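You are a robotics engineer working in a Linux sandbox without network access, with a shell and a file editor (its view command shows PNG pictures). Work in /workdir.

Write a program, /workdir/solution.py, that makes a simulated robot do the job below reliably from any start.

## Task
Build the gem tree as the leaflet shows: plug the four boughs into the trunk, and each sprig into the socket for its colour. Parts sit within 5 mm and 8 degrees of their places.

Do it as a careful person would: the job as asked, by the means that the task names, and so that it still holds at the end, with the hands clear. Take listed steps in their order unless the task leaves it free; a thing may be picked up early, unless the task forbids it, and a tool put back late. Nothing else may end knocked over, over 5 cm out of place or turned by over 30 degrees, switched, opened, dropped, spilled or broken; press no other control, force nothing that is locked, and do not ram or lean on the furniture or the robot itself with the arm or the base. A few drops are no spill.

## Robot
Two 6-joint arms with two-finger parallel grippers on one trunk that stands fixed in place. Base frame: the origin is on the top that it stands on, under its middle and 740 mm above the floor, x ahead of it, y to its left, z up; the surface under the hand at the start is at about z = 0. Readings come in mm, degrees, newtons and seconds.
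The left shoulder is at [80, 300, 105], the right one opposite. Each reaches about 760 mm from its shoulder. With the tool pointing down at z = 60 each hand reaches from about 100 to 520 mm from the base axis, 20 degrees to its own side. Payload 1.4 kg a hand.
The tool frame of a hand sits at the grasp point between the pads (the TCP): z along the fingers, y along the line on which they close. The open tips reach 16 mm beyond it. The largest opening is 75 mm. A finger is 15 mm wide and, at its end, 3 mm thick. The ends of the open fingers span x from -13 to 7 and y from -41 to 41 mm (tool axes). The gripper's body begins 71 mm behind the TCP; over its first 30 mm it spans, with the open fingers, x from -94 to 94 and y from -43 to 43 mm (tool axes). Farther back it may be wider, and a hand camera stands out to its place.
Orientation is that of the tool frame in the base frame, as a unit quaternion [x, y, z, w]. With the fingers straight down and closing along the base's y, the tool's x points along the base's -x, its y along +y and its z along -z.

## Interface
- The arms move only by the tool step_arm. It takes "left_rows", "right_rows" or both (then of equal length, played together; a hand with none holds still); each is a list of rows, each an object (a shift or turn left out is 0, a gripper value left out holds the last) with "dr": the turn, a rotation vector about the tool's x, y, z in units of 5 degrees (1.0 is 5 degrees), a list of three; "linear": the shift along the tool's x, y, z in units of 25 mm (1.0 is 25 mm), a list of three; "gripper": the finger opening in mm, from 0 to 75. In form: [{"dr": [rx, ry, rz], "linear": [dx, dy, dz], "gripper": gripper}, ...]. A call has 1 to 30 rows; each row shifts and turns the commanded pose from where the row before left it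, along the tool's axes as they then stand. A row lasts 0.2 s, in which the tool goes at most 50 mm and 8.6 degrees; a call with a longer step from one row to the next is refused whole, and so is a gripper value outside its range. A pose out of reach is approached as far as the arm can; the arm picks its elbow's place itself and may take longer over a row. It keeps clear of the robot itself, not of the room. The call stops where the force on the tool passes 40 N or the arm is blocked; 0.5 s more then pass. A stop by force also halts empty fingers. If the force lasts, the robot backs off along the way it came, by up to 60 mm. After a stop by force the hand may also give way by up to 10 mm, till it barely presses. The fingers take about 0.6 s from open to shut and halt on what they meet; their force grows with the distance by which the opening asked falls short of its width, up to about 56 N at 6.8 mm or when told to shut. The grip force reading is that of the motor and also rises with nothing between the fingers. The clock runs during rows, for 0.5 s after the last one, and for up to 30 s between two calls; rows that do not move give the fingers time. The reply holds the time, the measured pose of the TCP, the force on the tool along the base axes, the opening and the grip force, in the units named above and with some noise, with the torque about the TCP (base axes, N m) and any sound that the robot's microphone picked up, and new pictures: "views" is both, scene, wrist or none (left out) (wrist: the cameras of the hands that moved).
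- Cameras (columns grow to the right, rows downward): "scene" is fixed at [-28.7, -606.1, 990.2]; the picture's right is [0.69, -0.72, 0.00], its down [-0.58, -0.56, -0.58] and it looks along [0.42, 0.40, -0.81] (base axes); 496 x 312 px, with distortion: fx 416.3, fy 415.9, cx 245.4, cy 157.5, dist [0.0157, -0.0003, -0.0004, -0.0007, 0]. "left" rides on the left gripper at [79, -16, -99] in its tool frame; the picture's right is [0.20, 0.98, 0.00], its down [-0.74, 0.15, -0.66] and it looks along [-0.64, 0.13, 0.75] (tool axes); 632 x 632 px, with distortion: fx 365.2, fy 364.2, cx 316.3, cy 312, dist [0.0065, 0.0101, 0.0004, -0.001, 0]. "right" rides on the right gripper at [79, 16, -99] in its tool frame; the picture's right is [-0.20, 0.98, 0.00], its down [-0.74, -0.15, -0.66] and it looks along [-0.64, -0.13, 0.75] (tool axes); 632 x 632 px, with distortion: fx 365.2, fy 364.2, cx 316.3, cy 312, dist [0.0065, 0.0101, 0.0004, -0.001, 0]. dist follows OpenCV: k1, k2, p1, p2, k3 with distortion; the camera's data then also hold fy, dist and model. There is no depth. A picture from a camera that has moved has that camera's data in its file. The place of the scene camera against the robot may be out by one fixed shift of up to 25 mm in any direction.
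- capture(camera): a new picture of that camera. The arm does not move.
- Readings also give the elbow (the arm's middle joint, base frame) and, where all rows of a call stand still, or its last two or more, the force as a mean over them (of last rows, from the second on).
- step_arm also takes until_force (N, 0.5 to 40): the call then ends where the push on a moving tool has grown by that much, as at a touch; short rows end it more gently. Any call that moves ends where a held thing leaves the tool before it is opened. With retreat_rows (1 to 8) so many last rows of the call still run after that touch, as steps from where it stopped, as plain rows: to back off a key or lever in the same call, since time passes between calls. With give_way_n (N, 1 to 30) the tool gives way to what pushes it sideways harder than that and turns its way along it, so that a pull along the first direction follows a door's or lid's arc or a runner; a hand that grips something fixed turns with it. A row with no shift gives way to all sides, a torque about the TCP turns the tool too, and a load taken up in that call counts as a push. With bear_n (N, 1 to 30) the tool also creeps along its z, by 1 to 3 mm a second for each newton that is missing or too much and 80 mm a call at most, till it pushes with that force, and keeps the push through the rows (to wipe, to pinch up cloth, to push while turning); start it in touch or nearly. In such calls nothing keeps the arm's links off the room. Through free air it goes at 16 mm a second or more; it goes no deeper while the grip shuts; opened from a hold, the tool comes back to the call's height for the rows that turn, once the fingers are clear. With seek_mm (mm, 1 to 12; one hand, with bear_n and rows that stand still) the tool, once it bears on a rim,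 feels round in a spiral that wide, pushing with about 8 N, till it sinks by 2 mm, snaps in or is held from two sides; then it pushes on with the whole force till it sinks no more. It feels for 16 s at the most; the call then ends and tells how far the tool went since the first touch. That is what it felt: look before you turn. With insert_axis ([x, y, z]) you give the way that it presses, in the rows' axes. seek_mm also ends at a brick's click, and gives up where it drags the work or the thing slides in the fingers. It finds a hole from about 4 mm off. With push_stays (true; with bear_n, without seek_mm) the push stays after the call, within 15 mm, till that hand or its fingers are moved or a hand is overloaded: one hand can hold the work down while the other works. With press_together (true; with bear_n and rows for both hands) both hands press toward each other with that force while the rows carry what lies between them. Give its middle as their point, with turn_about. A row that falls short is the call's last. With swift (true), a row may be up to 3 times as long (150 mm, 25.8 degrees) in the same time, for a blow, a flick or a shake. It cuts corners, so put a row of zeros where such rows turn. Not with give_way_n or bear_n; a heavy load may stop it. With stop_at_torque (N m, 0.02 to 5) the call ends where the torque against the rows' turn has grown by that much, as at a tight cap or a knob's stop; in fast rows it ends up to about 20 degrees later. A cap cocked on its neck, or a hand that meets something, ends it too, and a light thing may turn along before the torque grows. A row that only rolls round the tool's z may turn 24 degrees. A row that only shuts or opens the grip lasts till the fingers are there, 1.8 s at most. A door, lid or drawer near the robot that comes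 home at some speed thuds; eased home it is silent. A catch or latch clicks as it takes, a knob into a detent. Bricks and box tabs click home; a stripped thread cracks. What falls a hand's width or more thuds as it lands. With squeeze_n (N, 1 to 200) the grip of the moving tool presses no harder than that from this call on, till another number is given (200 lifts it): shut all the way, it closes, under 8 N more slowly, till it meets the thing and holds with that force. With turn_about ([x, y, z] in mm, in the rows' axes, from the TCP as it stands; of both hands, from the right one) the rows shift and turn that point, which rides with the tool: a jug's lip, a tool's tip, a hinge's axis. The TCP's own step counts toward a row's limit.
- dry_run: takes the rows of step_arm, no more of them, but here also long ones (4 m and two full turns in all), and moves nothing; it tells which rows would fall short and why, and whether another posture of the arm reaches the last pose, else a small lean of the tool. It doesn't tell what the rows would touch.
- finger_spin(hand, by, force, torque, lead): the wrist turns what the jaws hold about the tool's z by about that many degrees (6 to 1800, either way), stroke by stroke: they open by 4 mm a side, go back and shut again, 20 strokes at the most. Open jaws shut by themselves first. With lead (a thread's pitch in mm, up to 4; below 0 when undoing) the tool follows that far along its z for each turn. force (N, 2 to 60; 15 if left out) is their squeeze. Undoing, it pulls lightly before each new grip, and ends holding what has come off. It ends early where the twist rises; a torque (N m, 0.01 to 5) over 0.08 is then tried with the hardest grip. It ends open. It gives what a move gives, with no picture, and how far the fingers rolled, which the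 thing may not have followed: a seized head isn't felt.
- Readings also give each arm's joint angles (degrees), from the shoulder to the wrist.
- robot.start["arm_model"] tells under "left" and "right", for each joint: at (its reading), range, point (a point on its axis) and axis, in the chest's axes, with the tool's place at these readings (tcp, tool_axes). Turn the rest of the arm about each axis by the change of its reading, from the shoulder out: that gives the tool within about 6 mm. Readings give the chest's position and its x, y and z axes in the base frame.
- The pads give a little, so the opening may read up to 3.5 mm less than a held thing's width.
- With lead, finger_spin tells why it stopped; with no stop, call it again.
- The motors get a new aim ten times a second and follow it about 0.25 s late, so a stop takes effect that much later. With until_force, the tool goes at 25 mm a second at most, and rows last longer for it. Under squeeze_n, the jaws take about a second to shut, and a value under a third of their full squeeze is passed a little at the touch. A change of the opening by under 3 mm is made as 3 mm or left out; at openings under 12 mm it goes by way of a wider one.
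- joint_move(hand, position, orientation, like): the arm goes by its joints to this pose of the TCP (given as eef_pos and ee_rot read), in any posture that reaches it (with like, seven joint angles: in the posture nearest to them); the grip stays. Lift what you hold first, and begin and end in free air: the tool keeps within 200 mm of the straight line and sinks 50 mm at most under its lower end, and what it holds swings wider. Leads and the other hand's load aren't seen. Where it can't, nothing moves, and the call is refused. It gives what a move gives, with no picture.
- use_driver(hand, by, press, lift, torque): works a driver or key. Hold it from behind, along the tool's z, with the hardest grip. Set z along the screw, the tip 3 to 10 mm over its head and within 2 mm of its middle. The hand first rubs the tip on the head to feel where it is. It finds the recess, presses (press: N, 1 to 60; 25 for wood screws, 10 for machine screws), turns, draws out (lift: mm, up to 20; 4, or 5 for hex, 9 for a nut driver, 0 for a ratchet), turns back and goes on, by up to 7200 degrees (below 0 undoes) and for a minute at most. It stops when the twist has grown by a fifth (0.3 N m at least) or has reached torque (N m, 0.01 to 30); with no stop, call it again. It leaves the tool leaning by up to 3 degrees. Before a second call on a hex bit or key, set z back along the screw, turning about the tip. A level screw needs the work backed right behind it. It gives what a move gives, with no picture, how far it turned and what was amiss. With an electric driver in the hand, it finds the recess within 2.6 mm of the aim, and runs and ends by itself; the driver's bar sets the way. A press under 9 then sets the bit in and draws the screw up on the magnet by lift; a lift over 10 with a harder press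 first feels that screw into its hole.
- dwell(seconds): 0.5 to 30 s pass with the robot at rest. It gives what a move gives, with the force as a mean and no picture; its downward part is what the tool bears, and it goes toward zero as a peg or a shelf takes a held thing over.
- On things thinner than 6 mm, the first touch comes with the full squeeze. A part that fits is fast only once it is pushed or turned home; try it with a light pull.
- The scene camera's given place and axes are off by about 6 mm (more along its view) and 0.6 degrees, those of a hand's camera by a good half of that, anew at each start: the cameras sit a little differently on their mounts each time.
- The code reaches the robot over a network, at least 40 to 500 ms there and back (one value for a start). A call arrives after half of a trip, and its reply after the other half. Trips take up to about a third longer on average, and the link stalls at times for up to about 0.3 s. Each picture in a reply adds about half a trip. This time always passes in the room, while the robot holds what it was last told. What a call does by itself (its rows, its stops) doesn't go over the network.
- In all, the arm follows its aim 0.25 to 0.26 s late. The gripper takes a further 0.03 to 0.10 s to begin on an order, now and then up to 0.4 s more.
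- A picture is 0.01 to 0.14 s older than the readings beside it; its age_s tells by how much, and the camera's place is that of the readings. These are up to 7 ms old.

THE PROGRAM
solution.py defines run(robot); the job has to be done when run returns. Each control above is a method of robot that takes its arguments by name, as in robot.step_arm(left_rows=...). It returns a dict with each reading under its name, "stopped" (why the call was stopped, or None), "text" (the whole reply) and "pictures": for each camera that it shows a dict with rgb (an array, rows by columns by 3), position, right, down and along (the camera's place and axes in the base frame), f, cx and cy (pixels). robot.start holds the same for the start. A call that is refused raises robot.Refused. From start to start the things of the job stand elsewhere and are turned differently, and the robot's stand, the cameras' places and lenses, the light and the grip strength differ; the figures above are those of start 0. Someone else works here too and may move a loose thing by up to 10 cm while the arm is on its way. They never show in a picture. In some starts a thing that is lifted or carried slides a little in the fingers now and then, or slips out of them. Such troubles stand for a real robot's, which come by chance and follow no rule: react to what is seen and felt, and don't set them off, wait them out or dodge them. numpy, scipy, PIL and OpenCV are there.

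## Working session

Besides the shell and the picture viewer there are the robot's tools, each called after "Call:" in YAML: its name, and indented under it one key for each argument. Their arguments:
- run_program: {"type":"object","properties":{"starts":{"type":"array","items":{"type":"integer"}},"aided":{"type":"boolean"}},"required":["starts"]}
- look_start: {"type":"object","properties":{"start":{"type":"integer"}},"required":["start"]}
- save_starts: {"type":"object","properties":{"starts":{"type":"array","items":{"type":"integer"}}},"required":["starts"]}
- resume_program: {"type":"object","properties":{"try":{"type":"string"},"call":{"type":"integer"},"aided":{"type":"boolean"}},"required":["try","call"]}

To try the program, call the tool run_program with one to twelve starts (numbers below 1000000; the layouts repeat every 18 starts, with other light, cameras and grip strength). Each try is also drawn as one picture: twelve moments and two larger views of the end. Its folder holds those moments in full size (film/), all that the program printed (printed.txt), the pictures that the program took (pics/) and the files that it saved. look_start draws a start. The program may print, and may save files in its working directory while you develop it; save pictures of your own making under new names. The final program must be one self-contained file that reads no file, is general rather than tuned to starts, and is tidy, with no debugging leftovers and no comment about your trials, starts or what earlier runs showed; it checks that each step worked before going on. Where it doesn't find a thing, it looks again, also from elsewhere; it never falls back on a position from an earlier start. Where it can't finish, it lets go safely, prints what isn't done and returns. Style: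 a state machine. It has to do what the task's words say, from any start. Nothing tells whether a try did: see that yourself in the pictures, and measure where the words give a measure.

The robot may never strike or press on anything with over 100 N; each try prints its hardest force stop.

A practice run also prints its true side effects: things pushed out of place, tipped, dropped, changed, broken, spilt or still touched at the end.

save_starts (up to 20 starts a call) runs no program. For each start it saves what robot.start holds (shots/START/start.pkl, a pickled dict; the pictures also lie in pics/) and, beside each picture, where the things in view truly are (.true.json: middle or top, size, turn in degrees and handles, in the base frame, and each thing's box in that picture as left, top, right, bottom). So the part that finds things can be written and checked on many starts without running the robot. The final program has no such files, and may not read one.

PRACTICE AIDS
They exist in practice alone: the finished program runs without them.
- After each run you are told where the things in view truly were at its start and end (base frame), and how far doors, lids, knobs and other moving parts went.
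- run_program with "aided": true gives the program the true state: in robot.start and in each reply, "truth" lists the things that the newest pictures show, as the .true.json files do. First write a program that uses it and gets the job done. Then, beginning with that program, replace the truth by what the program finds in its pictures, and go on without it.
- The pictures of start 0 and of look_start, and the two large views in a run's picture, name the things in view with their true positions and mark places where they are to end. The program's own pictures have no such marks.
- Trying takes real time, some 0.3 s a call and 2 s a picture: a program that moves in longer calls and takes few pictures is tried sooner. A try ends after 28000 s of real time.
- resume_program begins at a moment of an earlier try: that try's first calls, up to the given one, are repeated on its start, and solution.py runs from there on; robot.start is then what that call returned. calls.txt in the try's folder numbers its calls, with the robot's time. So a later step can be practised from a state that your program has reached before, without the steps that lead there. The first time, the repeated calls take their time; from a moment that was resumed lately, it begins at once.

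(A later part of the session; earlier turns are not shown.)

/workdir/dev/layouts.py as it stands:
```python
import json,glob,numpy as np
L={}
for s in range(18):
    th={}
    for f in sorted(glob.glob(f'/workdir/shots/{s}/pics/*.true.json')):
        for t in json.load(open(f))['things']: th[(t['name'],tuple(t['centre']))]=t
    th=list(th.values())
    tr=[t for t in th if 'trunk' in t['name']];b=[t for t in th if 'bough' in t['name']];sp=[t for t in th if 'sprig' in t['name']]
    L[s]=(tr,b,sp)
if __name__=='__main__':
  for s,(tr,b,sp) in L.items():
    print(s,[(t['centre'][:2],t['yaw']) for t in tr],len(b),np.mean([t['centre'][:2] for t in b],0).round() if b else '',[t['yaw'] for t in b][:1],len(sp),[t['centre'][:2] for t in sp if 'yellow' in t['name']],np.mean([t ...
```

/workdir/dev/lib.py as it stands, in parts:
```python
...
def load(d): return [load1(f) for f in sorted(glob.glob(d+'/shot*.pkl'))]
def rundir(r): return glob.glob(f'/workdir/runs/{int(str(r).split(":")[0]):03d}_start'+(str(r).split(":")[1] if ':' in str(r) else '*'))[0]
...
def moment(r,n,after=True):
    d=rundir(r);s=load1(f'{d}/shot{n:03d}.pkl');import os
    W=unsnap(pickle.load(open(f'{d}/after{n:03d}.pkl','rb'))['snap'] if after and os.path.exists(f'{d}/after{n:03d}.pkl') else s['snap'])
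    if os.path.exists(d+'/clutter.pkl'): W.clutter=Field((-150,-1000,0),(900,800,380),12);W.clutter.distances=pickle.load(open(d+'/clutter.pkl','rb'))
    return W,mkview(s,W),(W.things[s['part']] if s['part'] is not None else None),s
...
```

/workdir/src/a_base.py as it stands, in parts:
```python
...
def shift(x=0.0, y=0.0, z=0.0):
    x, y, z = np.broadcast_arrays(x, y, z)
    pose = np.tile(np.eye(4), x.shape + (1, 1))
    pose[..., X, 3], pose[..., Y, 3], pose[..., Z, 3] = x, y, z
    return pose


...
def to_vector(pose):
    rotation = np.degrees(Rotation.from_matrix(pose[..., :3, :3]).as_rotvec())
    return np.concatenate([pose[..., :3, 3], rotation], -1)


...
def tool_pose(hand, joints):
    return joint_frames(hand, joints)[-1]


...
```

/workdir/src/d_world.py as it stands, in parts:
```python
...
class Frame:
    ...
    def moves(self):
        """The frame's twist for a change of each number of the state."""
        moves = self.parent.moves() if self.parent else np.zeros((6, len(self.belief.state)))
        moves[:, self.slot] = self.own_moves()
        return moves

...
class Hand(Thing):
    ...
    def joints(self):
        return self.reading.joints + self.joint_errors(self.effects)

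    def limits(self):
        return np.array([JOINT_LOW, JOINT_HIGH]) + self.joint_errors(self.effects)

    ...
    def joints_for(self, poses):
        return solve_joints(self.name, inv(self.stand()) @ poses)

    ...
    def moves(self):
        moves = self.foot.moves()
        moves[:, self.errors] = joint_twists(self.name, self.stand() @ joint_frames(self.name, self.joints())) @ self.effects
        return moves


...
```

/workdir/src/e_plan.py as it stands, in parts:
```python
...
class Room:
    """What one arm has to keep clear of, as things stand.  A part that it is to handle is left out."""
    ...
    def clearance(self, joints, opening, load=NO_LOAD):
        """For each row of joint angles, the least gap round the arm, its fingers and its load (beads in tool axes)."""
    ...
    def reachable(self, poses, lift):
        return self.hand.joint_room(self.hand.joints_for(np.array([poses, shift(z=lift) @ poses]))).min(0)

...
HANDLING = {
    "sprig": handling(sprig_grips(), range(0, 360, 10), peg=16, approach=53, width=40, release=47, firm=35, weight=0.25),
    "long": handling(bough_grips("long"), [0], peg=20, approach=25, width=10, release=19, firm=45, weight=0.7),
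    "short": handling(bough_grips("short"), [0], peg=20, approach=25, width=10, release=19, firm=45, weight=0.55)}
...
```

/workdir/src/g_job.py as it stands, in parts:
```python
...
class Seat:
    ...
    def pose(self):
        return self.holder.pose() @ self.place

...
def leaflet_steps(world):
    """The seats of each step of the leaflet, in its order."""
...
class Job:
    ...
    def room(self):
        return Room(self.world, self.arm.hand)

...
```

View /workdir/runs/014_start25/film.png

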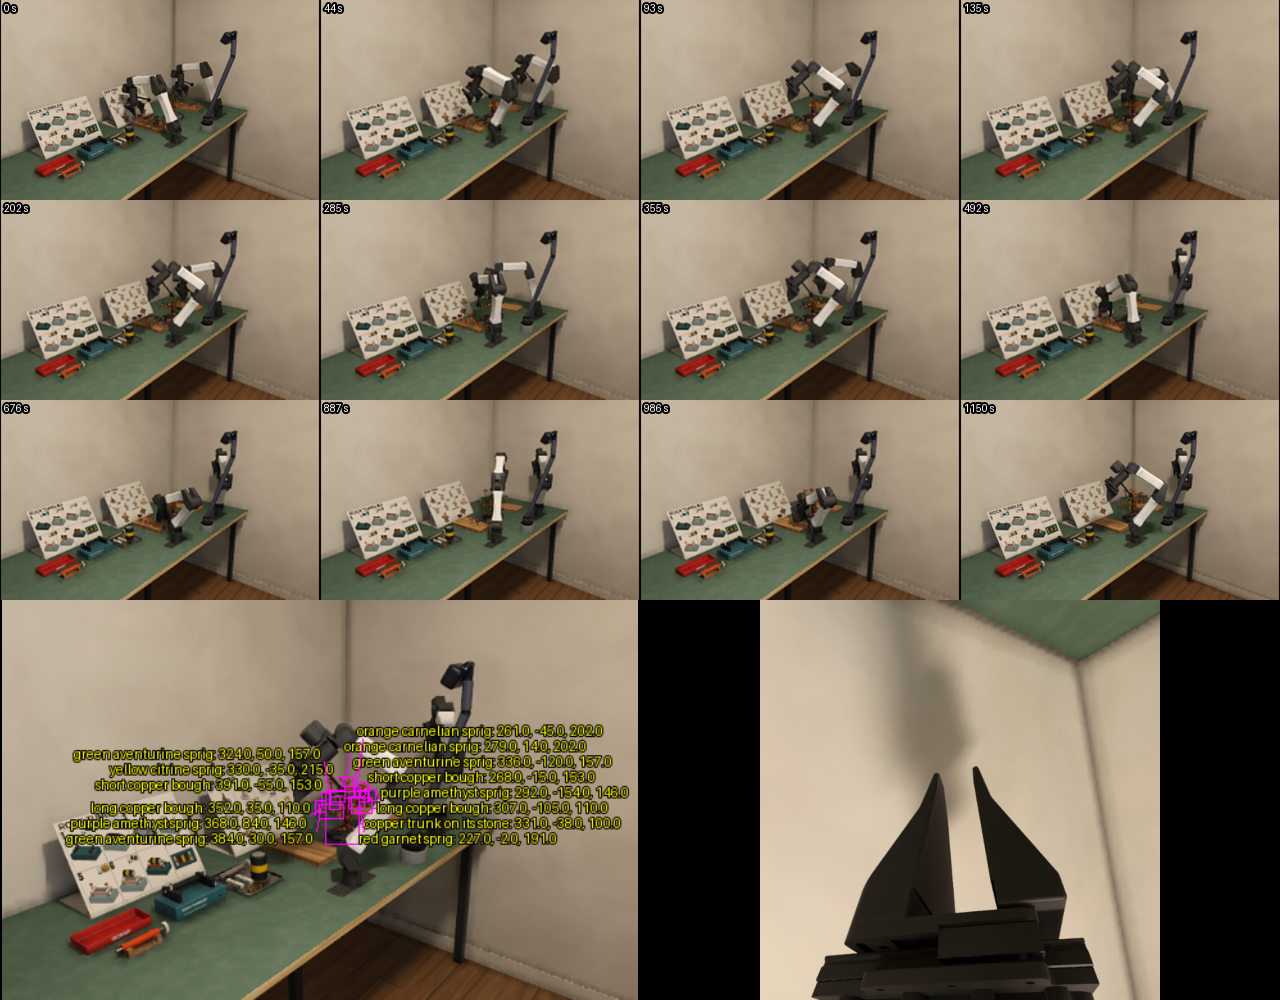

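```bash
cd /workdir && ls runs/014_start26; cat runs/014_start26/printed.txt | tail -20; tail -5 runs/014_start26/log.txt; tail -5 runs/014_start26/calls.txt; cat dev/lib.py; cat dev/show.py; cat dev/simplan.py dev/simall.sh dev/ed.py
```

```text
calls.txt
film
film.png
log.txt
moves.pkl
pics
printed.txt
shot001.pkl
shot002.pkl
shot003.pkl
shot004.pkl
shot005.pkl
shot006.pkl
shot007.pkl
solution.py
survey t=4 real=3 right open 75.0
14 36.6 s step_arm
15 37.7 s step_arm
16 40.9 s step_arm
17 42.0 s step_arm
18 43.3 s step_arm
import glob,pickle,sys,time
for _f in sorted(glob.glob('/workdir/src/[a-z]_*.py')): exec(compile(open(_f).read(),_f,'exec'),globals())
np.set_printoptions(precision=2,suppress=True,linewidth=170)
def load1(f):
    s=pickle.load(open(f,'rb'))
    if s['pic']['rgb'].ndim<3: s['pic']['rgb']=cv2.imdecode(s['pic']['rgb'],1)
    return s
def load(d): return [load1(f) for f in sorted(glob.glob(d+'/shot*.pkl'))]
def rundir(r): return glob.glob(f'/workdir/runs/{int(str(r).split(":")[0]):03d}_start'+(str(r).split(":")[1] if ':' in str(r) else '*'))[0]
def unsnap(sn):
    W=World();W.belief.restore(sn['belief'])
    for t,(p,a,pl,so) in zip(W.things,sn['things']):
        t.parent=None if p is None else W.table if p=='table' else W.hands[p] if isinstance(p,str) else W.things[p];t.anchor,t.plugged,t.sort=a,pl,so
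        if so in GEMS: t.shape[-1].material=so
    for n,h in W.hands.items(): h.read(sn['readings'][n]);h.eye.casts=list(sn['casts'][n])
    return W
def moment(r,n,after=True):
    d=rundir(r);s=load1(f'{d}/shot{n:03d}.pkl');import os
    W=unsnap(pickle.load(open(f'{d}/after{n:03d}.pkl','rb'))['snap'] if after and os.path.exists(f'{d}/after{n:03d}.pkl') else s['snap'])
    if os.path.exists(d+'/clutter.pkl'): W.clutter=Field((-150,-1000,0),(900,800,380),12);W.clutter.distances=pickle.load(open(d+'/clutter.pkl','rb'))
    return W,mkview(s,W),(W.things[s['part']] if s['part'] is not None else None),s
def sheet(ims,cols,name='a'):
    H=max(i.shape[0] for i in ims);W=max(i.shape[1] for i in ims)
    ims=[cv2.copyMakeBorder(i,0,H-i.shape[0],0,W-i.shape[1],0) for i in ims]
    while len(ims)%cols: ims.append(ims[0]*0)
    cv2.imwrite(f'/workdir/v/{name}.png',np.vstack([np.hstack(ims[i:i+cols]) for i in range(0,len(ims),cols)]))
def draw(sk,crop=None,size=800,label='',reach=0):
    x0,y0,w=crop or (0,0,632);k=size/w
    im=cv2.warpAffine(sk.view.rgb[:,:,::-1],np.array([[-k,0,size-1+k*x0],[0,-k,size-1+k*y0]]),(size,size),flags=cv2.INTER_CUBIC)
    col=[(255,255,0)]*len(sk.pixels)
    if reach and len(sk.pixels):
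        r,f=sk.find_edges(reach);col=[(0,255,0) if a and abs(b)<1 else (0,255,255) if a else (255,0,255) for a,b in zip(f,r)]
    for p,c in zip(sk.pixels,col):
        q=size-1-k*(p-[x0,y0]);cv2.circle(im,(int(q[0]*8),int(q[1]*8)),7,c,-1,cv2.LINE_AA,3)
    cv2.putText(im,label,(5,18),0,.55,(0,255,255),1);return im
def mkview(s,W):
    v=View(s['pic'],W.hands[s['hand']].eye);v.hand=W.hands[s['hand']];v.reading=s['reading'];return v
def xyh(t): p=t.pose();return np.r_[p[:3,3],np.degrees(np.arctan2(p[1,0],p[0,0]))].round(1)
def plot(series,w=480,h=300,label=''):
    im=np.full((h,w,3),255,np.uint8);P=np.vstack([np.c_[x,y] for x,y in series]);lo,hi=P.min(0),P.max(0)+1e-9
    for (x,y),c in zip(series,[(200,0,0),(0,0,220),(0,150,0),(0,0,0)]*3):
        q=((np.c_[x,y]-lo)/(hi-lo)*[w-30,30-h]+[15,h-15]).astype(np.int32);cv2.polylines(im,[q],False,c,1,cv2.LINE_AA)
        for p in q: cv2.circle(im,tuple(int(v) for v in p),2,c,-1)
    cv2.putText(im,f'{label} x {lo[0]:.1f}..{hi[0]:.1f} y {lo[1]:.2f}..{hi[1]:.2f}',(5,12),0,.45,(0,0,0));return im
from lib import *
r=sys.argv[1];ims=[];crop=None;size=500;after=True;raw=False
for a in sys.argv[2:]:
    if a=='z': crop=(200,130,260);continue
    if a=='f': crop=None;continue
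    if a=='b': after=not after;continue
    if a=='raw': raw=not raw;continue
    if a[0]=='s': size=int(a[1:]);continue
    W,v,p,s=moment(r,int(a),after);sk=Matcher(v,W.things).draw()
    if raw: sk.pixels=sk.pixels[:0]
    ims.append(draw(sk,crop,size,a,4))
sheet(ims,min(len(ims),1600//size))
from lib import *
from layouts import L
from col import COL
def place(W,s):
    tr,b,sp=L[s];Z6=np.zeros(6);t=tr[0]
    W.trunk.put(W.table,shift(*t['centre'][:2])@turn(Z,t['yaw']),Z6)
    l=[x for x in b if 'long' in x['name']][0];yaw=l['yaw']+90;R=turn(Z,yaw)[:2,:2]
    ls=np.array([x['centre'][:2] for x in b if 'long' in x['name']]);ss=np.array([x['centre'][:2] for x in b if 'short' in x['name']])
    c=ls.mean(0)+R@[40.9,0] if len(ls)==2 else ss.mean(0)-R@[40.9,0]
    W.bough_board.put(W.table,shift(*c)@turn(Z,yaw),Z6)
    y=[x for x in sp if 'yellow' in x['name']][0];W.sprig_board.put(W.table,shift(*y['centre'][:2])@turn(Z,y['yaw']+90),Z6)
    for p,ij in zip(W.sprigs,SPRIG_HOLES): p.sort=COL[ij];p.name=GEMS[p.sort]+' sprig'
    F=Field((-150,-1000,0),(900,800,380),12);C=F.cells;x0=max(t['centre'][0]+105,y['centre'][0]+165)
    solid=(abs(C[...,1]-t['centre'][1]-130)<210)&(C[...,0]>x0)&(C[...,2]<np.minimum(60+1.8*(C[...,0]-x0),300))
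    solid|=(abs(C[...,1]-y['centre'][1]-220)<85)&(abs(C[...,0]-370)<100)&(C[...,2]<100)
    W.clutter=F.fill(solid)
def reply(name,q,o): return {f'{name}_joint angles':np.insert(q,2,0),f'{name}_eef_pos':tool_pose(name,q)[:3,3],f'{name}_opening':o,f'{name}_force':[0,0,0],'stopped':None}
class Rob:
    def __init__(s):
        s.start={'arm_model':{n:{'at':np.insert(Job.LOOKOUT,2,0)} for n in SIDE}}
        for n in SIDE: s.start.update(reply(n,Job.LOOKOUT,75))
J=[]
def send(self,aims,look=False,**o):
    self.aim=aims[-1];self.take(reply(self.name,aims[-1].copy(),self.grip or J[-1].way.width))
Arm.send=send;Arm.FRICTION=np.zeros(6);Arm.SOFTNESS=np.zeros(6);Arm.learn_lag=lambda *a:None
def pic(self):
    v=View.__new__(View);v.focal=np.array([365.,365]);v.centre=np.array([316.,316]);v.size=np.array([632,632]);v.hand,v.reading=self.hand,self.hand.reading;return v
Arm.picture=pic
def obs(self,view,doubts=None):
    m=Matcher(view,self.things);sk=m.draw();d=np.bincount(sk.owner,sk.weights,len(m.things));a=Agreement(zip(m.things,np.c_[d,d]));a.missing=[];a.gems={};return a
World.observe=obs;World.learn_colours=lambda *a:None;Job.tip_doubt=lambda s:0
OUT=[]
_pp=plan_picks
def plan_picks(*a,**k):
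    for p in _pp(*a,**k): PL.append(p);yield p
PL=[];import lib;lib.plan_picks=plan_picks
_r=Job.reach
def reach(self):
    c=[p.cost for p in PL if p.grip is self.grip][0];PL.clear();OUT.append(f' {self.arm.name[0]}{c:.0f}'+('T' if self.part.kind!='sprig' and self.grip[0,3]>70 else ''));return _r(self)
Job.reach=reach
_h=Job.post_helper
def ph(self,p): _h(self,p);OUT.append(f'({LC[0]:.0f})')
Job.post_helper=ph
_g=Job.goal;Job.goal=lambda s,h:_g(s,max(h,0))
_pl=plan_look;LC=[0]
def pl(*a): r=_pl(*a);LC[0]=r[0];return r
lib.plan_look=pl;lib.print=lambda *a:OUT.append(' {'+a[0][:60]+'}') if 'built' not in a[0] else 0
def sim(s):
    j=Job(Rob());J.append(j);place(j.world,s);j.strayed=[];j.raise_hands=j.study_trunk;j.SETBACKS=4;OUT.clear();t0=time.time();j.run();print(s,''.join(OUT),round(time.time()-t0),flush=True)
if __name__=='__main__':
    for s in sys.argv[1:]: sim(int(s))
cd /workdir/dev; export OMP_NUM_THREADS=1 OPENBLAS_NUM_THREADS=1; (timeout 570 python3 simplan.py 0 1 2 3 4 5 6 7 8 > /tmp/a.txt 2>&1 &  timeout 570 python3 simplan.py 9 10 11 12 13 14 15 16 17 > /tmp/b.txt 2>&1; wait); cat /tmp/a.txt /tmp/b.txt | cut -c1-330
def edit(p,*pairs):
    p='/workdir/'+p;s=open(p).read()
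    for a,b in pairs:
        if isinstance(a,tuple):
            i=s.index(a[0]);j=s.index(a[1],i) if a[1] else len(s);s=s[:i]+b+s[j:]
        else:
            assert s.count(a)==1,(p,a,s.count(a));s=s.replace(a,b)
    open(p,'w').write(s)
```

```bash
cd /workdir && grep -A22 -n "^reach" runs/014_start20/log.txt | tail -60 | cut -c1-220; echo; grep -A30 "^reach" runs/014_start21/log.txt | cut -c1-220; echo;  grep -A30 "^reach" runs/014_start22/log.txt | cut -c1-220
```

```text
24-bring t=104 real=117 right open 9.4
25-   pic 13r all 0.86/455 part 0.83/306 holder 0.96/71 tip [-53.6  31.1 122. ] rot [-3.3 -5.5  0.1] slid [ 1.5  0.2 -1.2  0.3  0.3  1.5] doubt 0.45
26-hover t=113 real=128 right open 9.4
27-   pic 14r all 0.79/668 part 0.79/302 holder 0.78/267 tip [ 0.1  0.4 19.7] rot [ 0.3  0.3 -0. ] slid [ 1.6  0.1 -1.3  0.3  0.2  1.5] doubt 0.27
28-align t=118 real=134 right open 9.4
29-     slide miss [-0.8 -1.1  7.6] F [2.9 1.  0.2]
30-     slide miss [-0.6 -1.   6.7] F [ 1.8  0.  -0.6]
31-     slide miss [-0.5 -1.3 -1.5] F [1.8 1.  0.3]
32-     slide miss [ 0.1 -0.3  0.2] F [ 0.9  1.5 -0.4]
33-   pic 15r all 0.83/627 part 0.80/251 holder 0.84/298 tip [-1.   0.3  4.5] rot [-0.1 -0.1 -0. ] slid [ 1.6  0.1 -1.3  0.3  0.3  1.8] doubt 0.29
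34-     slide miss [ 0.3  0.2 -2.7] F [-1.7 -1.5 -2.1]
35-     slide miss [-0.5 -0.1 -0.3] F [-0.5  0.6 -0.6]
--
47:reach t=146 real=165 right open 19.4 long bough grip [101.   -0.6  29.2] tilt 18
48-   pic 19r all 0.91/674 part 0.93/192 off [-22.3  -0.5 -51.4   0.7  -0.7  -0.6]
49-grasp t=153 real=170 right open 25.6
50-     slide miss [-1.1  0.2 -1.9] F [ 0.  -0.2  1.1]
51-     slide miss [0.3 0.2 0.9] F [-2.6 -0.3 -0.7]
52-   pic 20r all 0.89/610 part 0.90/208 off [-0.1  1.4 -1.3 -0.2  0.1 -0.1]
53-     slide miss [ 0.2 -0.1 -0.6] F [-1.1 -0.5 -0.3]
54-lift t=164 real=177 right open 9.7
55-     slide miss [-0.2 -0.   2. ] F [ 0.5 -0.5 -0.8]
56-   pic 21r all 0.90/599 part 0.86/176 holder 0.50/1 tip [ 77.4 181.6 -68.2] rot [-0.8  3.4 23.3] slid [-0.2  0.4  1.5  0.  -0.7 -0.2] doubt 2.25
57-     slide miss [-0.7  0.1 -0.6] F [-2.   0.1 -1. ]
58-bring t=170 real=183 right open 9.7
59-   pic 22r all 0.86/679 part 0.79/174 holder 0.91/121 tip [ 27.8 -14.4 143.2] rot [ 5.2  7.6 -0.2] slid [-0.4  0.3  1.4  0.1 -0.5 -0.3] doubt 0.49
60-hover t=175 real=189 right open 9.7
61-   pic 23r all 0.86/716 part 0.73/152 holder 0.85/128 tip [ 1.1 -1.1 24.8] rot [ 0.3 -0.1 -0.2] slid [-0.5  0.3  1.4  0.  -0.4 -0.2] doubt 0.36
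62-align t=180 real=194 right open 9.7
63-     slide miss [-0.1  0.3 -1. ] F [0.6 1.1 1. ]
64-   pic 24r all 0.87/681 part 0.71/142 holder 0.85/95 tip [ 0.1 -0.1  4.5] rot [ 0.1 -0.1  0. ] slid [-0.5  0.3  1.5 -0.2 -0.4 -0.4] doubt 0.36
65-enter t=183 real=197 right open 9.7
66-     slide miss [ 1.1  0.6 -2.8] F [ 0.5 -0.1  0.3]
67-push_home t=185 real=199 right open 9.7
68-     slide miss [ 0.6  0.6 -0.5] F [-0.3 -0.2  0.6]
69-     slide miss [ 0.7  0.8 -1.3] F [-0.2  0.2 -0.2]
--
75:reach t=196 real=209 right open 19.4 short bough grip [35.9 30.8 39.1] tilt 48
76-   pic 27r all 0.88/438 part 0.91/232 off [-10.  -11.3 -62.4   2.9   1.1  -3.3]
77-grasp t=203 real=212 right open 24.5
78-     slide miss [-0.4  0.8 -0.6] F [ 1.8 -0.3  0.9]
79-     slide miss [-0.6  0.8 -0.2] F [-0.6 -0.3  0.2]
80-   pic 28r all 0.88/429 part 0.94/272 off [-2.9 -1.1 -3.6  0.1  0.1 -0.1]
81-     slide miss [-0.5  0.4 -0. ] F [ 0.3 -1.1  0.8]
82-lift t=213 real=218 right open 9.4
83-     slide miss [-0.2  0.4  1.3] F [ 0.1  0.6 -1.4]
84-   pic 29r all 0.88/447 part 0.89/317 holder 0.86/19 tip [ 121.4 -222.2 -108.8] rot [ -2.8   1.6 113.5] slid [ 1.2 -0.1  1.4 -0.2  0.2  0.4] doubt 0.73
85-bring t=219 real=223 right open 9.4
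86-   pic 30r all 0.91/411 part 0.91/315 holder 0.00/0 tip [ 0.6  3.4 84.1] rot [ 9.2 -3.2  0.2] slid [1.4 0.  1.1 0.  0.3 0.5] doubt 0.58
87-  SETBACK no free way for the left arm
88-recover t=228 real=239 right open 9.4
89-bring t=237 real=244 right open 9.4
90-   pic 31r all 0.90/417 part 0.89/312 holder 0.00/0 tip [ 3.   8.4 79.7] rot [ 9.1 -3.4  0.2] slid [1.4 0.  1.  0.1 0.3 0.5] doubt 0.55
91-  SETBACK no free way for the left arm
92-recover t=239 real=254 right open 9.4
93-bring t=249 real=260 right open 9.4
94-   pic 32r all 0.91/409 part 0.92/312 holder 0.00/0 tip [ 3.2  9.3 81.3] rot [ 9.6 -3.7  0.4] slid [1.4 0.1 1.  0.2 0.4 0.6] doubt 0.54
95-  SETBACK no free way for the left arm
96-recover t=251 real=269 right open 9.4
97-bring t=261 real=276 right open 9.4

reach t=75 real=104 right open 75.1 long bough grip [97.8  0.4 28.8] tilt 30
   pic 10r all 0.94/656 part 0.96/278 off [-24.4  -0.9 -49.6   0.3   0.3   0.3]
grasp t=84 real=109 right open 25.4
     slide miss [-1.9 -1.2 -0.6] F [-0.7 -0.5  0. ]
     slide miss [-0.5  0.6 -0.7] F [-0.2  0.3  1. ]
   pic 11r all 0.92/748 part 0.92/370 off [-2.8  0.1 -4.1 -0.1  0.1  0.6]
     slide miss [-0.6 -0.9 -0.1] F [-0.3  0.1  1. ]
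lift t=94 real=116 right open 9.5
     slide miss [ 0.5 -0.1  4.3] F [-0.3  0.2 -2.2]
   pic 12r all 0.86/740 part 0.85/362 holder 0.00/0 tip [-215.9  -27.5  -70.9] rot [   4.7    1.7 -167.1] slid [ 0.9  0.5  0.7 -0.6  0.5 -0.7] doubt 0.51
     slide miss [0.3 0.1 2.8] F [-0.2 -1.4 -1.2]
bring t=102 real=123 right open 9.4
   pic 13r all 0.87/542 MOVED long bough 7 part 0.87/360 holder 0.85/67 tip [-106.2   53.4  115.2] rot [-0.6 -3.1 -2.5] slid [ 0.2  0.1  1.  -1.6  3.5 -3.1] doubt 0.44
hover t=112 real=134 right open 9.4
  SETBACK the long bough can't be plugged in as it is held
recover t=112 real=134 right open 9.4
bring t=116 real=137 right open 9.4
  SETBACK the long bough can't be plugged in as it is held
recover t=116 real=137 right open 9.4
bring t=118 real=139 right open 9.4
  SETBACK the long bough can't be plugged in as it is held
recover t=118 real=139 right open 9.4
bring t=120 real=141 right open 9.4
  SETBACK the long bough can't be plugged in as it is held
recover t=120 real=141 right open 9.4
bring t=122 real=143 right open 9.4
  SETBACK the long bough can't be plugged in as it is held
recover t=122 real=143 right open 9.4
bring t=124 real=145 right open 9.4
  SETBACK the long bough can't be plugged in as it is held
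recover t=124 real=145 right open 9.4

reach t=73 real=99 right open 75.0 long bough grip [97.7 -1.1 28. ] tilt 54
   pic 10r all 0.94/677 part 0.94/324 off [-40.3   1.2 -36.5   0.1   1.1   0.1]
grasp t=85 real=105 right open 24.6
     slide miss [-0.7 -1.   0.1] F [-0.2 -0.1 -0.4]
     slide miss [-0.4 -1.1  0.7] F [0.8 0.  0. ]
   pic 11r all 0.84/680 part 0.76/352 off [-1.9  0.2 -2.4 -0.1  0.2 -0.1]
     slide miss [1.  0.1 1. ] F [ 0.1 -0.2  0.5]
     slide miss [1.4 0.4 1.9] F [-1.3 -1.  -1.2]
     slide miss [0.3 0.2 1.1] F [-1.1  0.   0. ]
lift t=96 real=112 right open 9.6
     slide miss [1.  0.1 3.1] F [-0.2 -0.3 -1.8]
   pic 12r all 0.86/634 part 0.84/349 holder 0.00/0 tip [-234.6  -11.9  -69.7] rot [   4.3    0.8 -171.1] slid [ 1.6  0.2  0.8 -0.2  0.9 -0.1] doubt 0.53
     slide miss [0.4 0.  3. ] F [-0.1  0.7 -2. ]
bring t=104 real=120 right open 9.4
   pic 13r all 0.81/417 part 0.82/348 holder 0.60/9 tip [-71.7  59.1 115.9] rot [-0.2  0.3 -0.3] slid [ 1.4  0.2  1.  -0.2  1.  -0.2] doubt 0.49
   pic 14l all 0.92/315 part 0.28/14 holder 0.94/225 tip [-71.7  59.2 115.9] rot [-0.3  0.2 -0.3] slid [ 1.5  0.3  1.  -0.2  1.  -0.2] doubt 0.43
hover t=114 real=139 right open 9.4
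  SETBACK the long bough can't be plugged in as it is held
recover t=114 real=139 right open 9.4
bring t=124 real=141 right open 9.4
  SETBACK a move of the left arm was refused: row 1 steps farther than a row can; nothing moved
recover t=124 real=142 right open 9.4
bring t=127 real=144 right open 9.4
  SETBACK a move of the left arm was refused: row 1 steps farther than a row can; nothing moved
recover t=127 real=144 right open 9.4
bring t=129 real=146 right open 9.4
  SETBACK a move of the left arm was refused: row 1 steps farther than a row can; nothing moved
recover t=129 real=146 right open 9.4
bring t=131 real=148 right open 9.4
  SETBACK a move of the left arm was refused: row 1 steps farther than a row can; nothing moved
recover t=131 real=148 right open 9.4
```

```bash
cd /workdir/dev && free -m && cat /sys/fs/cgroup/memory.max /sys/fs/cgroup/memory.events 2>/dev/null; cat > t1.py <<'E'
from lib import *
import glob
for r,n,grip in (('14:21',13,0),('14:22',14,0),('14:30',None,0),('14:20',36,0)):
    if n is None: n=len(glob.glob(rundir(r)+'/shot*'))
    W,v,p,s=moment(r,n);hand=p.parent;steps=leaflet_steps(W);seats=[x for x in sum(steps,[]) if x.sort==p.sort]
    hold=inv(p.pose())@hand.pose();room=Room(W,hand);way=HANDLING[p.kind]
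    print(r,p.name,'limits',hand.limits())
    for seat in seats:
        poses=seat.pose()@way.spins@hold
        rm=room.reachable(poses,way.peg+8);k=np.argsort(-rm)[:3]
        for i in k:
            j=hand.joints_for(shift(z=[0,14,28])@poses[i])
            print('  seat',seat.pose()[:3,3],'room',rm[i].round(1),j[0],j[2],room.clearance(np.nan_to_num(j),way.release))
E
python3 t1.py
```

```text
               total        used        free      shared  buff/cache   available
Mem:            3984         333        3372          13         502        3651
Swap:              0           0           0
14:21 long bough limits [[-146.82  -86.22    3.02  -85.88    3.34 -118.42]
 [ 172.18  117.78  174.02   88.12  177.34  115.58]]
  seat [380.    -1.77  98.  ] room -99.0 [ 47.23  52.13  30.34  73.5   79.85 -19.02] [ 47.18    nan    nan    nan  79.83 -19.07] [10.67 99.   99.  ]
  seat [369.82 -46.63  98.  ] room -30.2 [ 31.75  26.86  72.45 103.48 104.92 145.81] [ 31.7   28.04  64.28 110.46 104.94 145.77] [10.67 10.69 13.77]
14:22 long bough limits [[-146.62  -86.04    3.33  -88.11    0.86 -117.86]
 [ 172.38  117.96  174.33   85.89  174.86  116.14]]
  seat [397.97   0.41  98.  ] room 17.4 [ 36.13  47.25  48.51  59.47  40.9  -56.77] [ 36.07  50.27  36.52  68.5   40.88 -56.85] [-55.61 -48.   -48.  ]
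  seat [385.9  -43.98  98.  ] room -29.1 [ 43.49  35.36  69.02 108.38 133.67 131.09] [ 43.41  35.85  61.84 114.99 133.71 130.99] [-5.1 -4.4 -0. ]
14:30 sprig limits [[-146.87  -86.05    3.28  -84.93    3.2  -113.63]
 [ 172.13  117.95  174.28   89.07  177.2   120.37]]
  seat [494.44   8.93 176.1 ] room 39.3 [32.98 26.61 64.46 43.   86.12 -8.34] [32.93 29.24 53.83 51.   86.08 -8.38] [-3.57  1.2   7.12]
  seat [494.44   8.93 176.1 ] room 38.6 [35.2  27.09 63.62 43.66 95.18 -0.14] [35.14 29.82 52.81 51.74 95.14 -0.18] [-8.59 -1.46  6.89]
  seat [494.44   8.93 176.1 ] room 37.5 [ 30.77  27.53  62.96  44.62  77.11 -16.67] [ 30.73  30.35  51.98  52.79  77.08 -16.71] [-0.02  4.65  7.7 ]
  seat [280.56  11.33 176.06] room 47.8 [ 51.23 -11.83 107.99  35.94  85.57 -10.28] [ 51.11 -10.6  100.54  42.17  85.48 -10.36] [2.53 3.65 6.61]
  seat [280.56  11.33 176.06] room 47.7 [ 54.82 -11.58 107.77  36.02  95.71  -1.22] [ 54.7  -10.36 100.33  42.24  95.62  -1.3 ] [4.57 5.1  6.3 ]
  seat [280.56  11.33 176.06] room 46.1 [ 47.7  -10.86 106.89  37.59  75.59 -19.55] [ 47.59  -9.6   99.39  43.85  75.51 -19.63] [-0.77  2.21  8.43]
14:20 short bough limits [[-147.73  -86.14    3.2   -89.84    1.35 -116.56]
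 [ 171.27  117.86  174.2    84.16  175.35  117.44]]
  seat [380.09 -25.46 140.  ] room -99.0 [  32.3    nan    nan    nan   52.8 -136.6] [  32.27     nan     nan     nan   52.81 -136.63] [99. 99. 99.]
  seat [420.92 -46.66 140.  ] room 9.1 [ 42.77  34.17  55.58  66.17 131.35  55.91] [ 42.73  37.58  43.26  75.05 131.33  55.86] [16.87 26.32 36.66]
```

```bash
cd /workdir/dev && cat > t2.py <<'E'
from lib import *
M=pickle.load(open(rundir('14:22')+'/moves.pkl','rb'))
for m in [m for m in M if m['hand']=='left'][-14:-7]:
    print(m['state'],m['t'],len(m['aims']),'before',m['before'],'aim0',m['aims'][0],'aim',m['aims'][-1],'after',m['after'],m['force'])
E
python3 t2.py; grep -A25 "^reach t=1079" ../runs/014_start30/log.txt | cut -c1-220; sed -n 97,130p ../runs/014_start20/log.txt | cut -c1-200
```

```text
survey 41.6 2 before [  0.2  -26.4   98.77  79.88  89.8   -0.6 ] aim0 [ -0.39 -26.45  98.35  80.08  89.83  -0.34] aim [ -0.39 -26.45  98.35  80.08  89.83  -0.34] after [  0.09 -26.39  98.77  79.86  89.81  -0.6 ] [-1.  -0.3 -1. ]
survey 43.1 3 before [  0.09 -26.39  98.77  79.86  89.81  -0.6 ] aim0 [ -0.4  -27.16  98.9   79.96  89.81  -0.64] aim [ -0.54 -27.53  98.9   79.96  90.38   0.  ] after [ -0.12 -27.2   98.67  79.87  90.21  -0.1 ] [-0.5  0.1 -0.5]
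study_trunk 63.0 13 before [ -0.12 -27.2   98.67  79.87  90.21  -0.1 ] aim0 [ -1.96 -27.96  98.02  79.97  90.17  -0.11] aim [-44.56 -38.32  90.48  76.88  89.13   0.76] after [-43.89 -38.17  91.02  77.29  89.29   0.8 ] [ 0.1 -1.  -0.2]
bring 120.6 26 before [-43.89 -38.17  91.02  77.29  89.29   0.8 ] aim0 [-42.52 -37.18  91.1   76.58  89.3    0.78] aim [ 36.76   6.5   98.16  31.01  73.56 -14.79] after [ 32.31   6.07  96.21  33.82  79.29 -10.1 ] [ 0.7 -0.4  0.9]
bring 121.7 2 before [ 32.31   6.07  96.21  33.82  79.29 -10.1 ] aim0 [ 36.76   6.5   98.16  31.01  73.56 -14.79] aim [ 36.76   6.5   98.16  31.01  73.56 -14.79] after [ 32.32   6.08  96.22  33.83  79.29 -10.1 ] [ 0.2 -0.3  0.7]
bring 121.7 23 before [ 32.32   6.08  96.22  33.83  79.29 -10.1 ] aim0 [ 31.73   5.44  96.76  33.9   77.99 -11.26] aim [-43.73 -38.57  91.09  76.5   89.14   0.25] after [ 32.32   6.08  96.22  33.83  79.29 -10.1 ] [ 0.2 -0.3  0.7]
bring 121.7 23 before [ 32.32   6.08  96.22  33.83  79.29 -10.1 ] aim0 [ 31.73   5.44  96.76  33.9   77.99 -11.26] aim [-43.73 -38.57  91.09  76.5   89.14   0.25] after [ 32.32   6.08  96.22  33.83  79.29 -10.1 ] [ 0.2 -0.3  0.7]
reach t=1079 real=1105 left open 47.0 red sprig grip [-0.  0. 32.] tilt 48
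   pic 151l all 0.98/40 part 0.97/29 off [-34.6   4.3 -41.4  -0.2   0.8  -0.2]
grasp t=1094 real=1110 left open 52.8
     slide miss [ 9.1 -2.5  3.2] F [-0.8  0.5  1.1]
     slide miss [ 9.9 -1.9  4.1] F [-0.7 -0.1 -0.1]
   pic 152l all 0.92/67 part 0.81/28 off [ 5.7  4.2 -6.4 -0.3  1.   0.3]
     slide miss [ 5.5 -0.3  1.6] F [-0.6 -0.7  0.7]
     slide miss [3.4 0.2 0.5] F [0.1 0.  0.8]
     slide miss [3.4 0.1 1. ] F [-0.6  0.1 -0.4]
     slide miss [ 3.5 -0.2  1.6] F [-2.   0.2  0.3]
     slide miss [ 3.4 -0.7  2.4] F [-0.8  0.4  0.1]
     slide miss [ 3.3 -0.8  2.2] F [-0.7 -0.4  0. ]
lift t=1110 real=1120 left open 40.6
     slide miss [ 0.5 -0.2 -0.2] F [ 0.4  0.1 -0.7]
   pic 153l all 0.99/77 part 0.98/61 holder 0.00/0 tip [ -92.6  252.9 -149.3] rot [-3.8 -3.   0. ] slid [ 3.3  0.6 -0.1 -2.2  0.   3.3] doubt 0.91
bring t=1116 real=1126 left open 40.3
   pic 154l all 0.97/257 part 0.98/57 holder 0.95/120 tip [-47.4  52.8  74.4] rot [ 0.5 -1.1 -0. ] slid [ 3.3  0.3 -0.  -2.6 -0.3  4.1] doubt 0.82
hover t=1122 real=1133 left open 40.3
  SETBACK the red sprig can't be plugged in as it is held
recover t=1122 real=1133 left open 40.3
bring t=1124 real=1135 left open 40.3
  SETBACK the red sprig can't be plugged in as it is held
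recover t=1124 real=1135 left open 40.3
bring t=1127 real=1137 left open 40.3
  SETBACK the red sprig can't be plugged in as it is held
recover t=1127 real=1137 left open 40.3
bring t=261 real=276 right open 9.4
   pic 33r all 0.90/414 part 0.91/314 holder 0.00/0 tip [ 2.9 12.4 88. ] rot [11.1 -4.   0.2] slid [1.4 0.1 1.  0.2 0.4 0.7] doubt 0.54
  SETBACK no free way for the left arm
recover t=263 real=285 right open 9.4
bring t=273 real=292 right open 9.4
   pic 34r all 0.90/415 part 0.89/314 holder 0.00/0 tip [ 2.5 13.1 88.4] rot [11.4 -4.1  0.3] slid [1.4 0.1 1.  0.3 0.4 0.8] doubt 0.54
  SETBACK no free way for the left arm
recover t=275 real=301 right open 9.4
bring t=285 real=308 right open 9.4
   pic 35r all 0.91/406 part 0.92/311 holder 0.00/0 tip [ 3.7 14.5 90.1] rot [11.9 -4.4  0.3] slid [1.4 0.1 1.  0.4 0.4 0.8] doubt 0.53
  SETBACK no free way for the left arm
recover t=288 real=318 right open 9.4
bring t=297 real=324 right open 9.4
   pic 36r all 0.90/420 part 0.90/317 holder 0.00/0 tip [ 6.2 19.6 84.1] rot [11.8 -4.3  0.3] slid [1.4 0.1 1.  0.4 0.4 0.9] doubt 0.54
   pic 37l all 0.92/838 part 0.83/122 holder 0.91/207 tip [ 5.2 19.5 85.2] rot [12.  -4.1  0.3] slid [1.4 0.  1.1 0.4 0.3 0.8] doubt 0.31
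hover t=300 real=338 right open 9.4
  SETBACK the short bough can't be plugged in as it is held
recover t=300 real=338 right open 9.4
bring t=314 real=341 right open 9.4
   pic 38r all 0.91/409 part 0.91/310 holder 0.00/0 tip [ 4.5 17.3 85.4] rot [11.6 -4.1  0.2] slid [1.4 0.1 1.  0.5 0.4 1. ] doubt 0.47
  SETBACK no free way for the left arm
recover t=326 real=358 right open 9.4
bring t=335 real=366 right open 9.4
   pic 39r all 0.91/414 part 0.92/314 holder 0.00/0 tip [ 7.2 23.6 89.4] rot [13.4 -4.8  0.3] slid [1.4 0.1 1.  0.6 0.5 1.1] doubt 0.50
  SETBACK no free way for the left arm
recover t=339 real=377 right open 9.4
bring t=350 real=385 right open 9.4
   pic 40r all 0.90/423 part 0.87/314 holder 0.94/17 tip [-29.3 -87.   81.2] rot [-0.1 -0.3 -0.2] slid [1.4 0.1 1.  0.7 0.5 1.2] doubt 0.46
  SETBACK no free way for the left arm
recover t=353 real=396 right open 9.4
```

```bash
cd /workdir/dev && cat > t2.py <<'E'
from lib import *
M=pickle.load(open(rundir('14:30')+'/moves.pkl','rb'))
for m in [m for m in M if m['hand']=='left' and 1079<m['t']<1115]:
    print(m['state'],m['t'],len(m['aims']),'aim',m['aims'][-1],'after',m['after'],m['force'])
W,v,p,s=moment('14:30',152);print(p.pose()[:3,3],W.hands['left'].pose(),W.hands['left'].limits())
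print(Room(W,W.hands['left'],p).clearance(W.hands['left'].joints()[None],53))
# big deviations anywhere
for r in '20 21 22 25 30'.split():
    for m in pickle.load(open(rundir('14:'+r)+'/moves.pkl','rb')):
        d=to_vector(inv(tool_pose(m['hand'],m['aims'][-1]))@tool_pose(m['hand'],m['after']))
        if norm(d[:3])>22: print(r,m['hand'],m['state'],m['t'],d)
E
python3 t2.py | head -50; cd ..; python3 - <<'E'
import pickle,glob
s=pickle.load(open(glob.glob('/workdir/shots/*/start.pkl')[0],'rb'))
print(s['arm_model']['left']['range'])
E
```

```text
reach 1092.5 24 aim [ 15.76 -11.08 129.7   17.68 119.01  24.81] after [ 15.55 -11.56 127.6   21.68 117.92  26.2 ] [ 0.3 -1.5  0.2]
reach 1093.7 2 aim [ 15.76 -11.08 129.7   17.68 119.01  24.81] after [ 15.55 -11.56 127.62  21.69 117.92  26.2 ] [ 0.3 -0.2  0.4]
grasp 1095.9 5 aim [ 16.19  -6.93 135.03   9.34 119.16  23.61] after [ 15.89  -8.97 133.23  13.9  118.4   25.7 ] [-0.8  0.5  1.1]
grasp 1097.7 5 aim [ 15.73  -4.74 138.26   3.77 118.39  24.26] after [ 15.99  -7.11 136.81   8.51 118.31  26.1 ] [-0.7 -0.1 -0.1]
grasp 1098.9 2 aim [ 15.73  -4.74 138.26   3.77 118.39  24.26] after [ 15.99  -7.1  136.82   8.51 118.3   26.1 ] [-0.6  0.3  0. ]
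grasp 1100.6 3 aim [ 15.47  -4.13 137.83   2.34 118.87  23.56] after [ 15.69  -6.28 136.88   6.98 118.5   25.8 ] [-0.6 -0.7  0.7]
grasp 1101.8 2 aim [ 15.42  -3.99 137.68   2.17 118.5   23.48] after [ 15.71  -6.25 136.91   6.32 118.51  25.7 ] [0.1 0.  0.8]
grasp 1103.1 2 aim [ 15.36  -3.87 137.54   2.69 118.45  24.13] after [ 15.64  -6.15 136.9    6.31 118.49  25.9 ] [-0.6  0.1 -0.4]
grasp 1104.3 2 aim [ 15.32  -3.77 137.42   2.68 118.4   23.43] after [ 15.62  -6.03 136.89   6.31 118.5   25.6 ] [-2.   0.2  0.3]
grasp 1105.6 2 aim [ 15.29  -3.7  137.3    2.67 118.36  24.01] after [ 15.48  -5.9  136.88   6.29 118.41  25.9 ] [-0.8  0.4  0.1]
grasp 1106.8 2 aim [ 15.79  -3.66 137.18   2.65 118.83  23.41] after [ 15.72  -5.91 136.87   6.28 118.49  25.8 ] [-0.7 -0.4  0. ]
grasp 1110.0 7 aim [ 15.79  -3.66 137.18   2.65 118.83  23.41] after [ 15.6   -5.86 136.82   6.2  118.39  25.3 ] [-0.8  0.3  0.6]
lift 1112.0 6 aim [ 15.9   -7.77 133.43   9.18 118.88  23.65] after [ 15.72  -8.49 133.01  12.51 118.39  25.3 ] [ 0.4  0.1 -0.7]
lift 1113.2 2 aim [ 15.9   -7.77 133.43   9.18 118.88  23.65] after [ 15.72  -8.5  133.    12.5  118.39  25.3 ] [-0.3  0.9 -0.6]
[401.56 264.54  21.84] [[ -0.62  -0.4    0.68 391.55]
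 [ -0.27   0.92   0.29 265.  ]
 [ -0.74   0.    -0.67  53.73]
 [  0.     0.     0.     1.  ]] [[-146.73  -86.29    3.23  -84.86    2.55 -113.81]
 [ 172.27  117.71  174.23   89.14  176.55  120.19]]
[17.86]
22 left bring 120.6 [  7.26  42.46 -19.82  -8.7    1.58  -7.89]
22 left bring 121.7 [  7.31  42.33 -19.73  -8.68   1.59  -7.89]
22 left bring 121.7 [ 175.88 -423.37   31.24   66.94    5.82   60.54]
22 left bring 121.7 [ 175.88 -423.37   31.24   66.94    5.82   60.54]
22 left bring 121.7 [ 175.88 -423.37   31.24   66.94    5.82   60.54]
22 left bring 121.7 [ 175.88 -423.37   31.24   66.94    5.82   60.54]
22 left bring 121.7 [ 175.88 -423.37   31.24   66.94    5.82   60.54]
22 left bring 121.7 [ 175.88 -423.37   31.24   66.94    5.82   60.54]
22 left bring 121.7 [ 175.88 -423.37   31.24   66.94    5.82   60.54]
22 left bring 121.7 [ 175.88 -423.37   31.24   66.94    5.82   60.54]
22 left bring 121.7 [ 175.88 -423.37   31.24   66.94    5.82   60.54]
30 left enter 749.2 [-19.32   3.31 -13.21   0.01  -3.16  -1.24]
30 left enter 751.0 [-15.89   5.8  -16.56   0.01  -2.59  -1.4 ]
30 left recover 753.2 [-15.89   5.63 -16.56   0.01  -2.59  -1.38]
30 left push_home 968.2 [ -9.2    0.68 -22.03   0.16  -1.4   -1.54]
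30 left push_home 969.4 [ -9.16   0.6  -22.06   0.17  -1.39  -1.53]
[[-148.0, 173.0], [-88.0, 118.0], [0.0, 0.0], [2.0, 175.0], [-88.0, 88.0], [2.0, 178.0], [-118.0, 118.0]]
```

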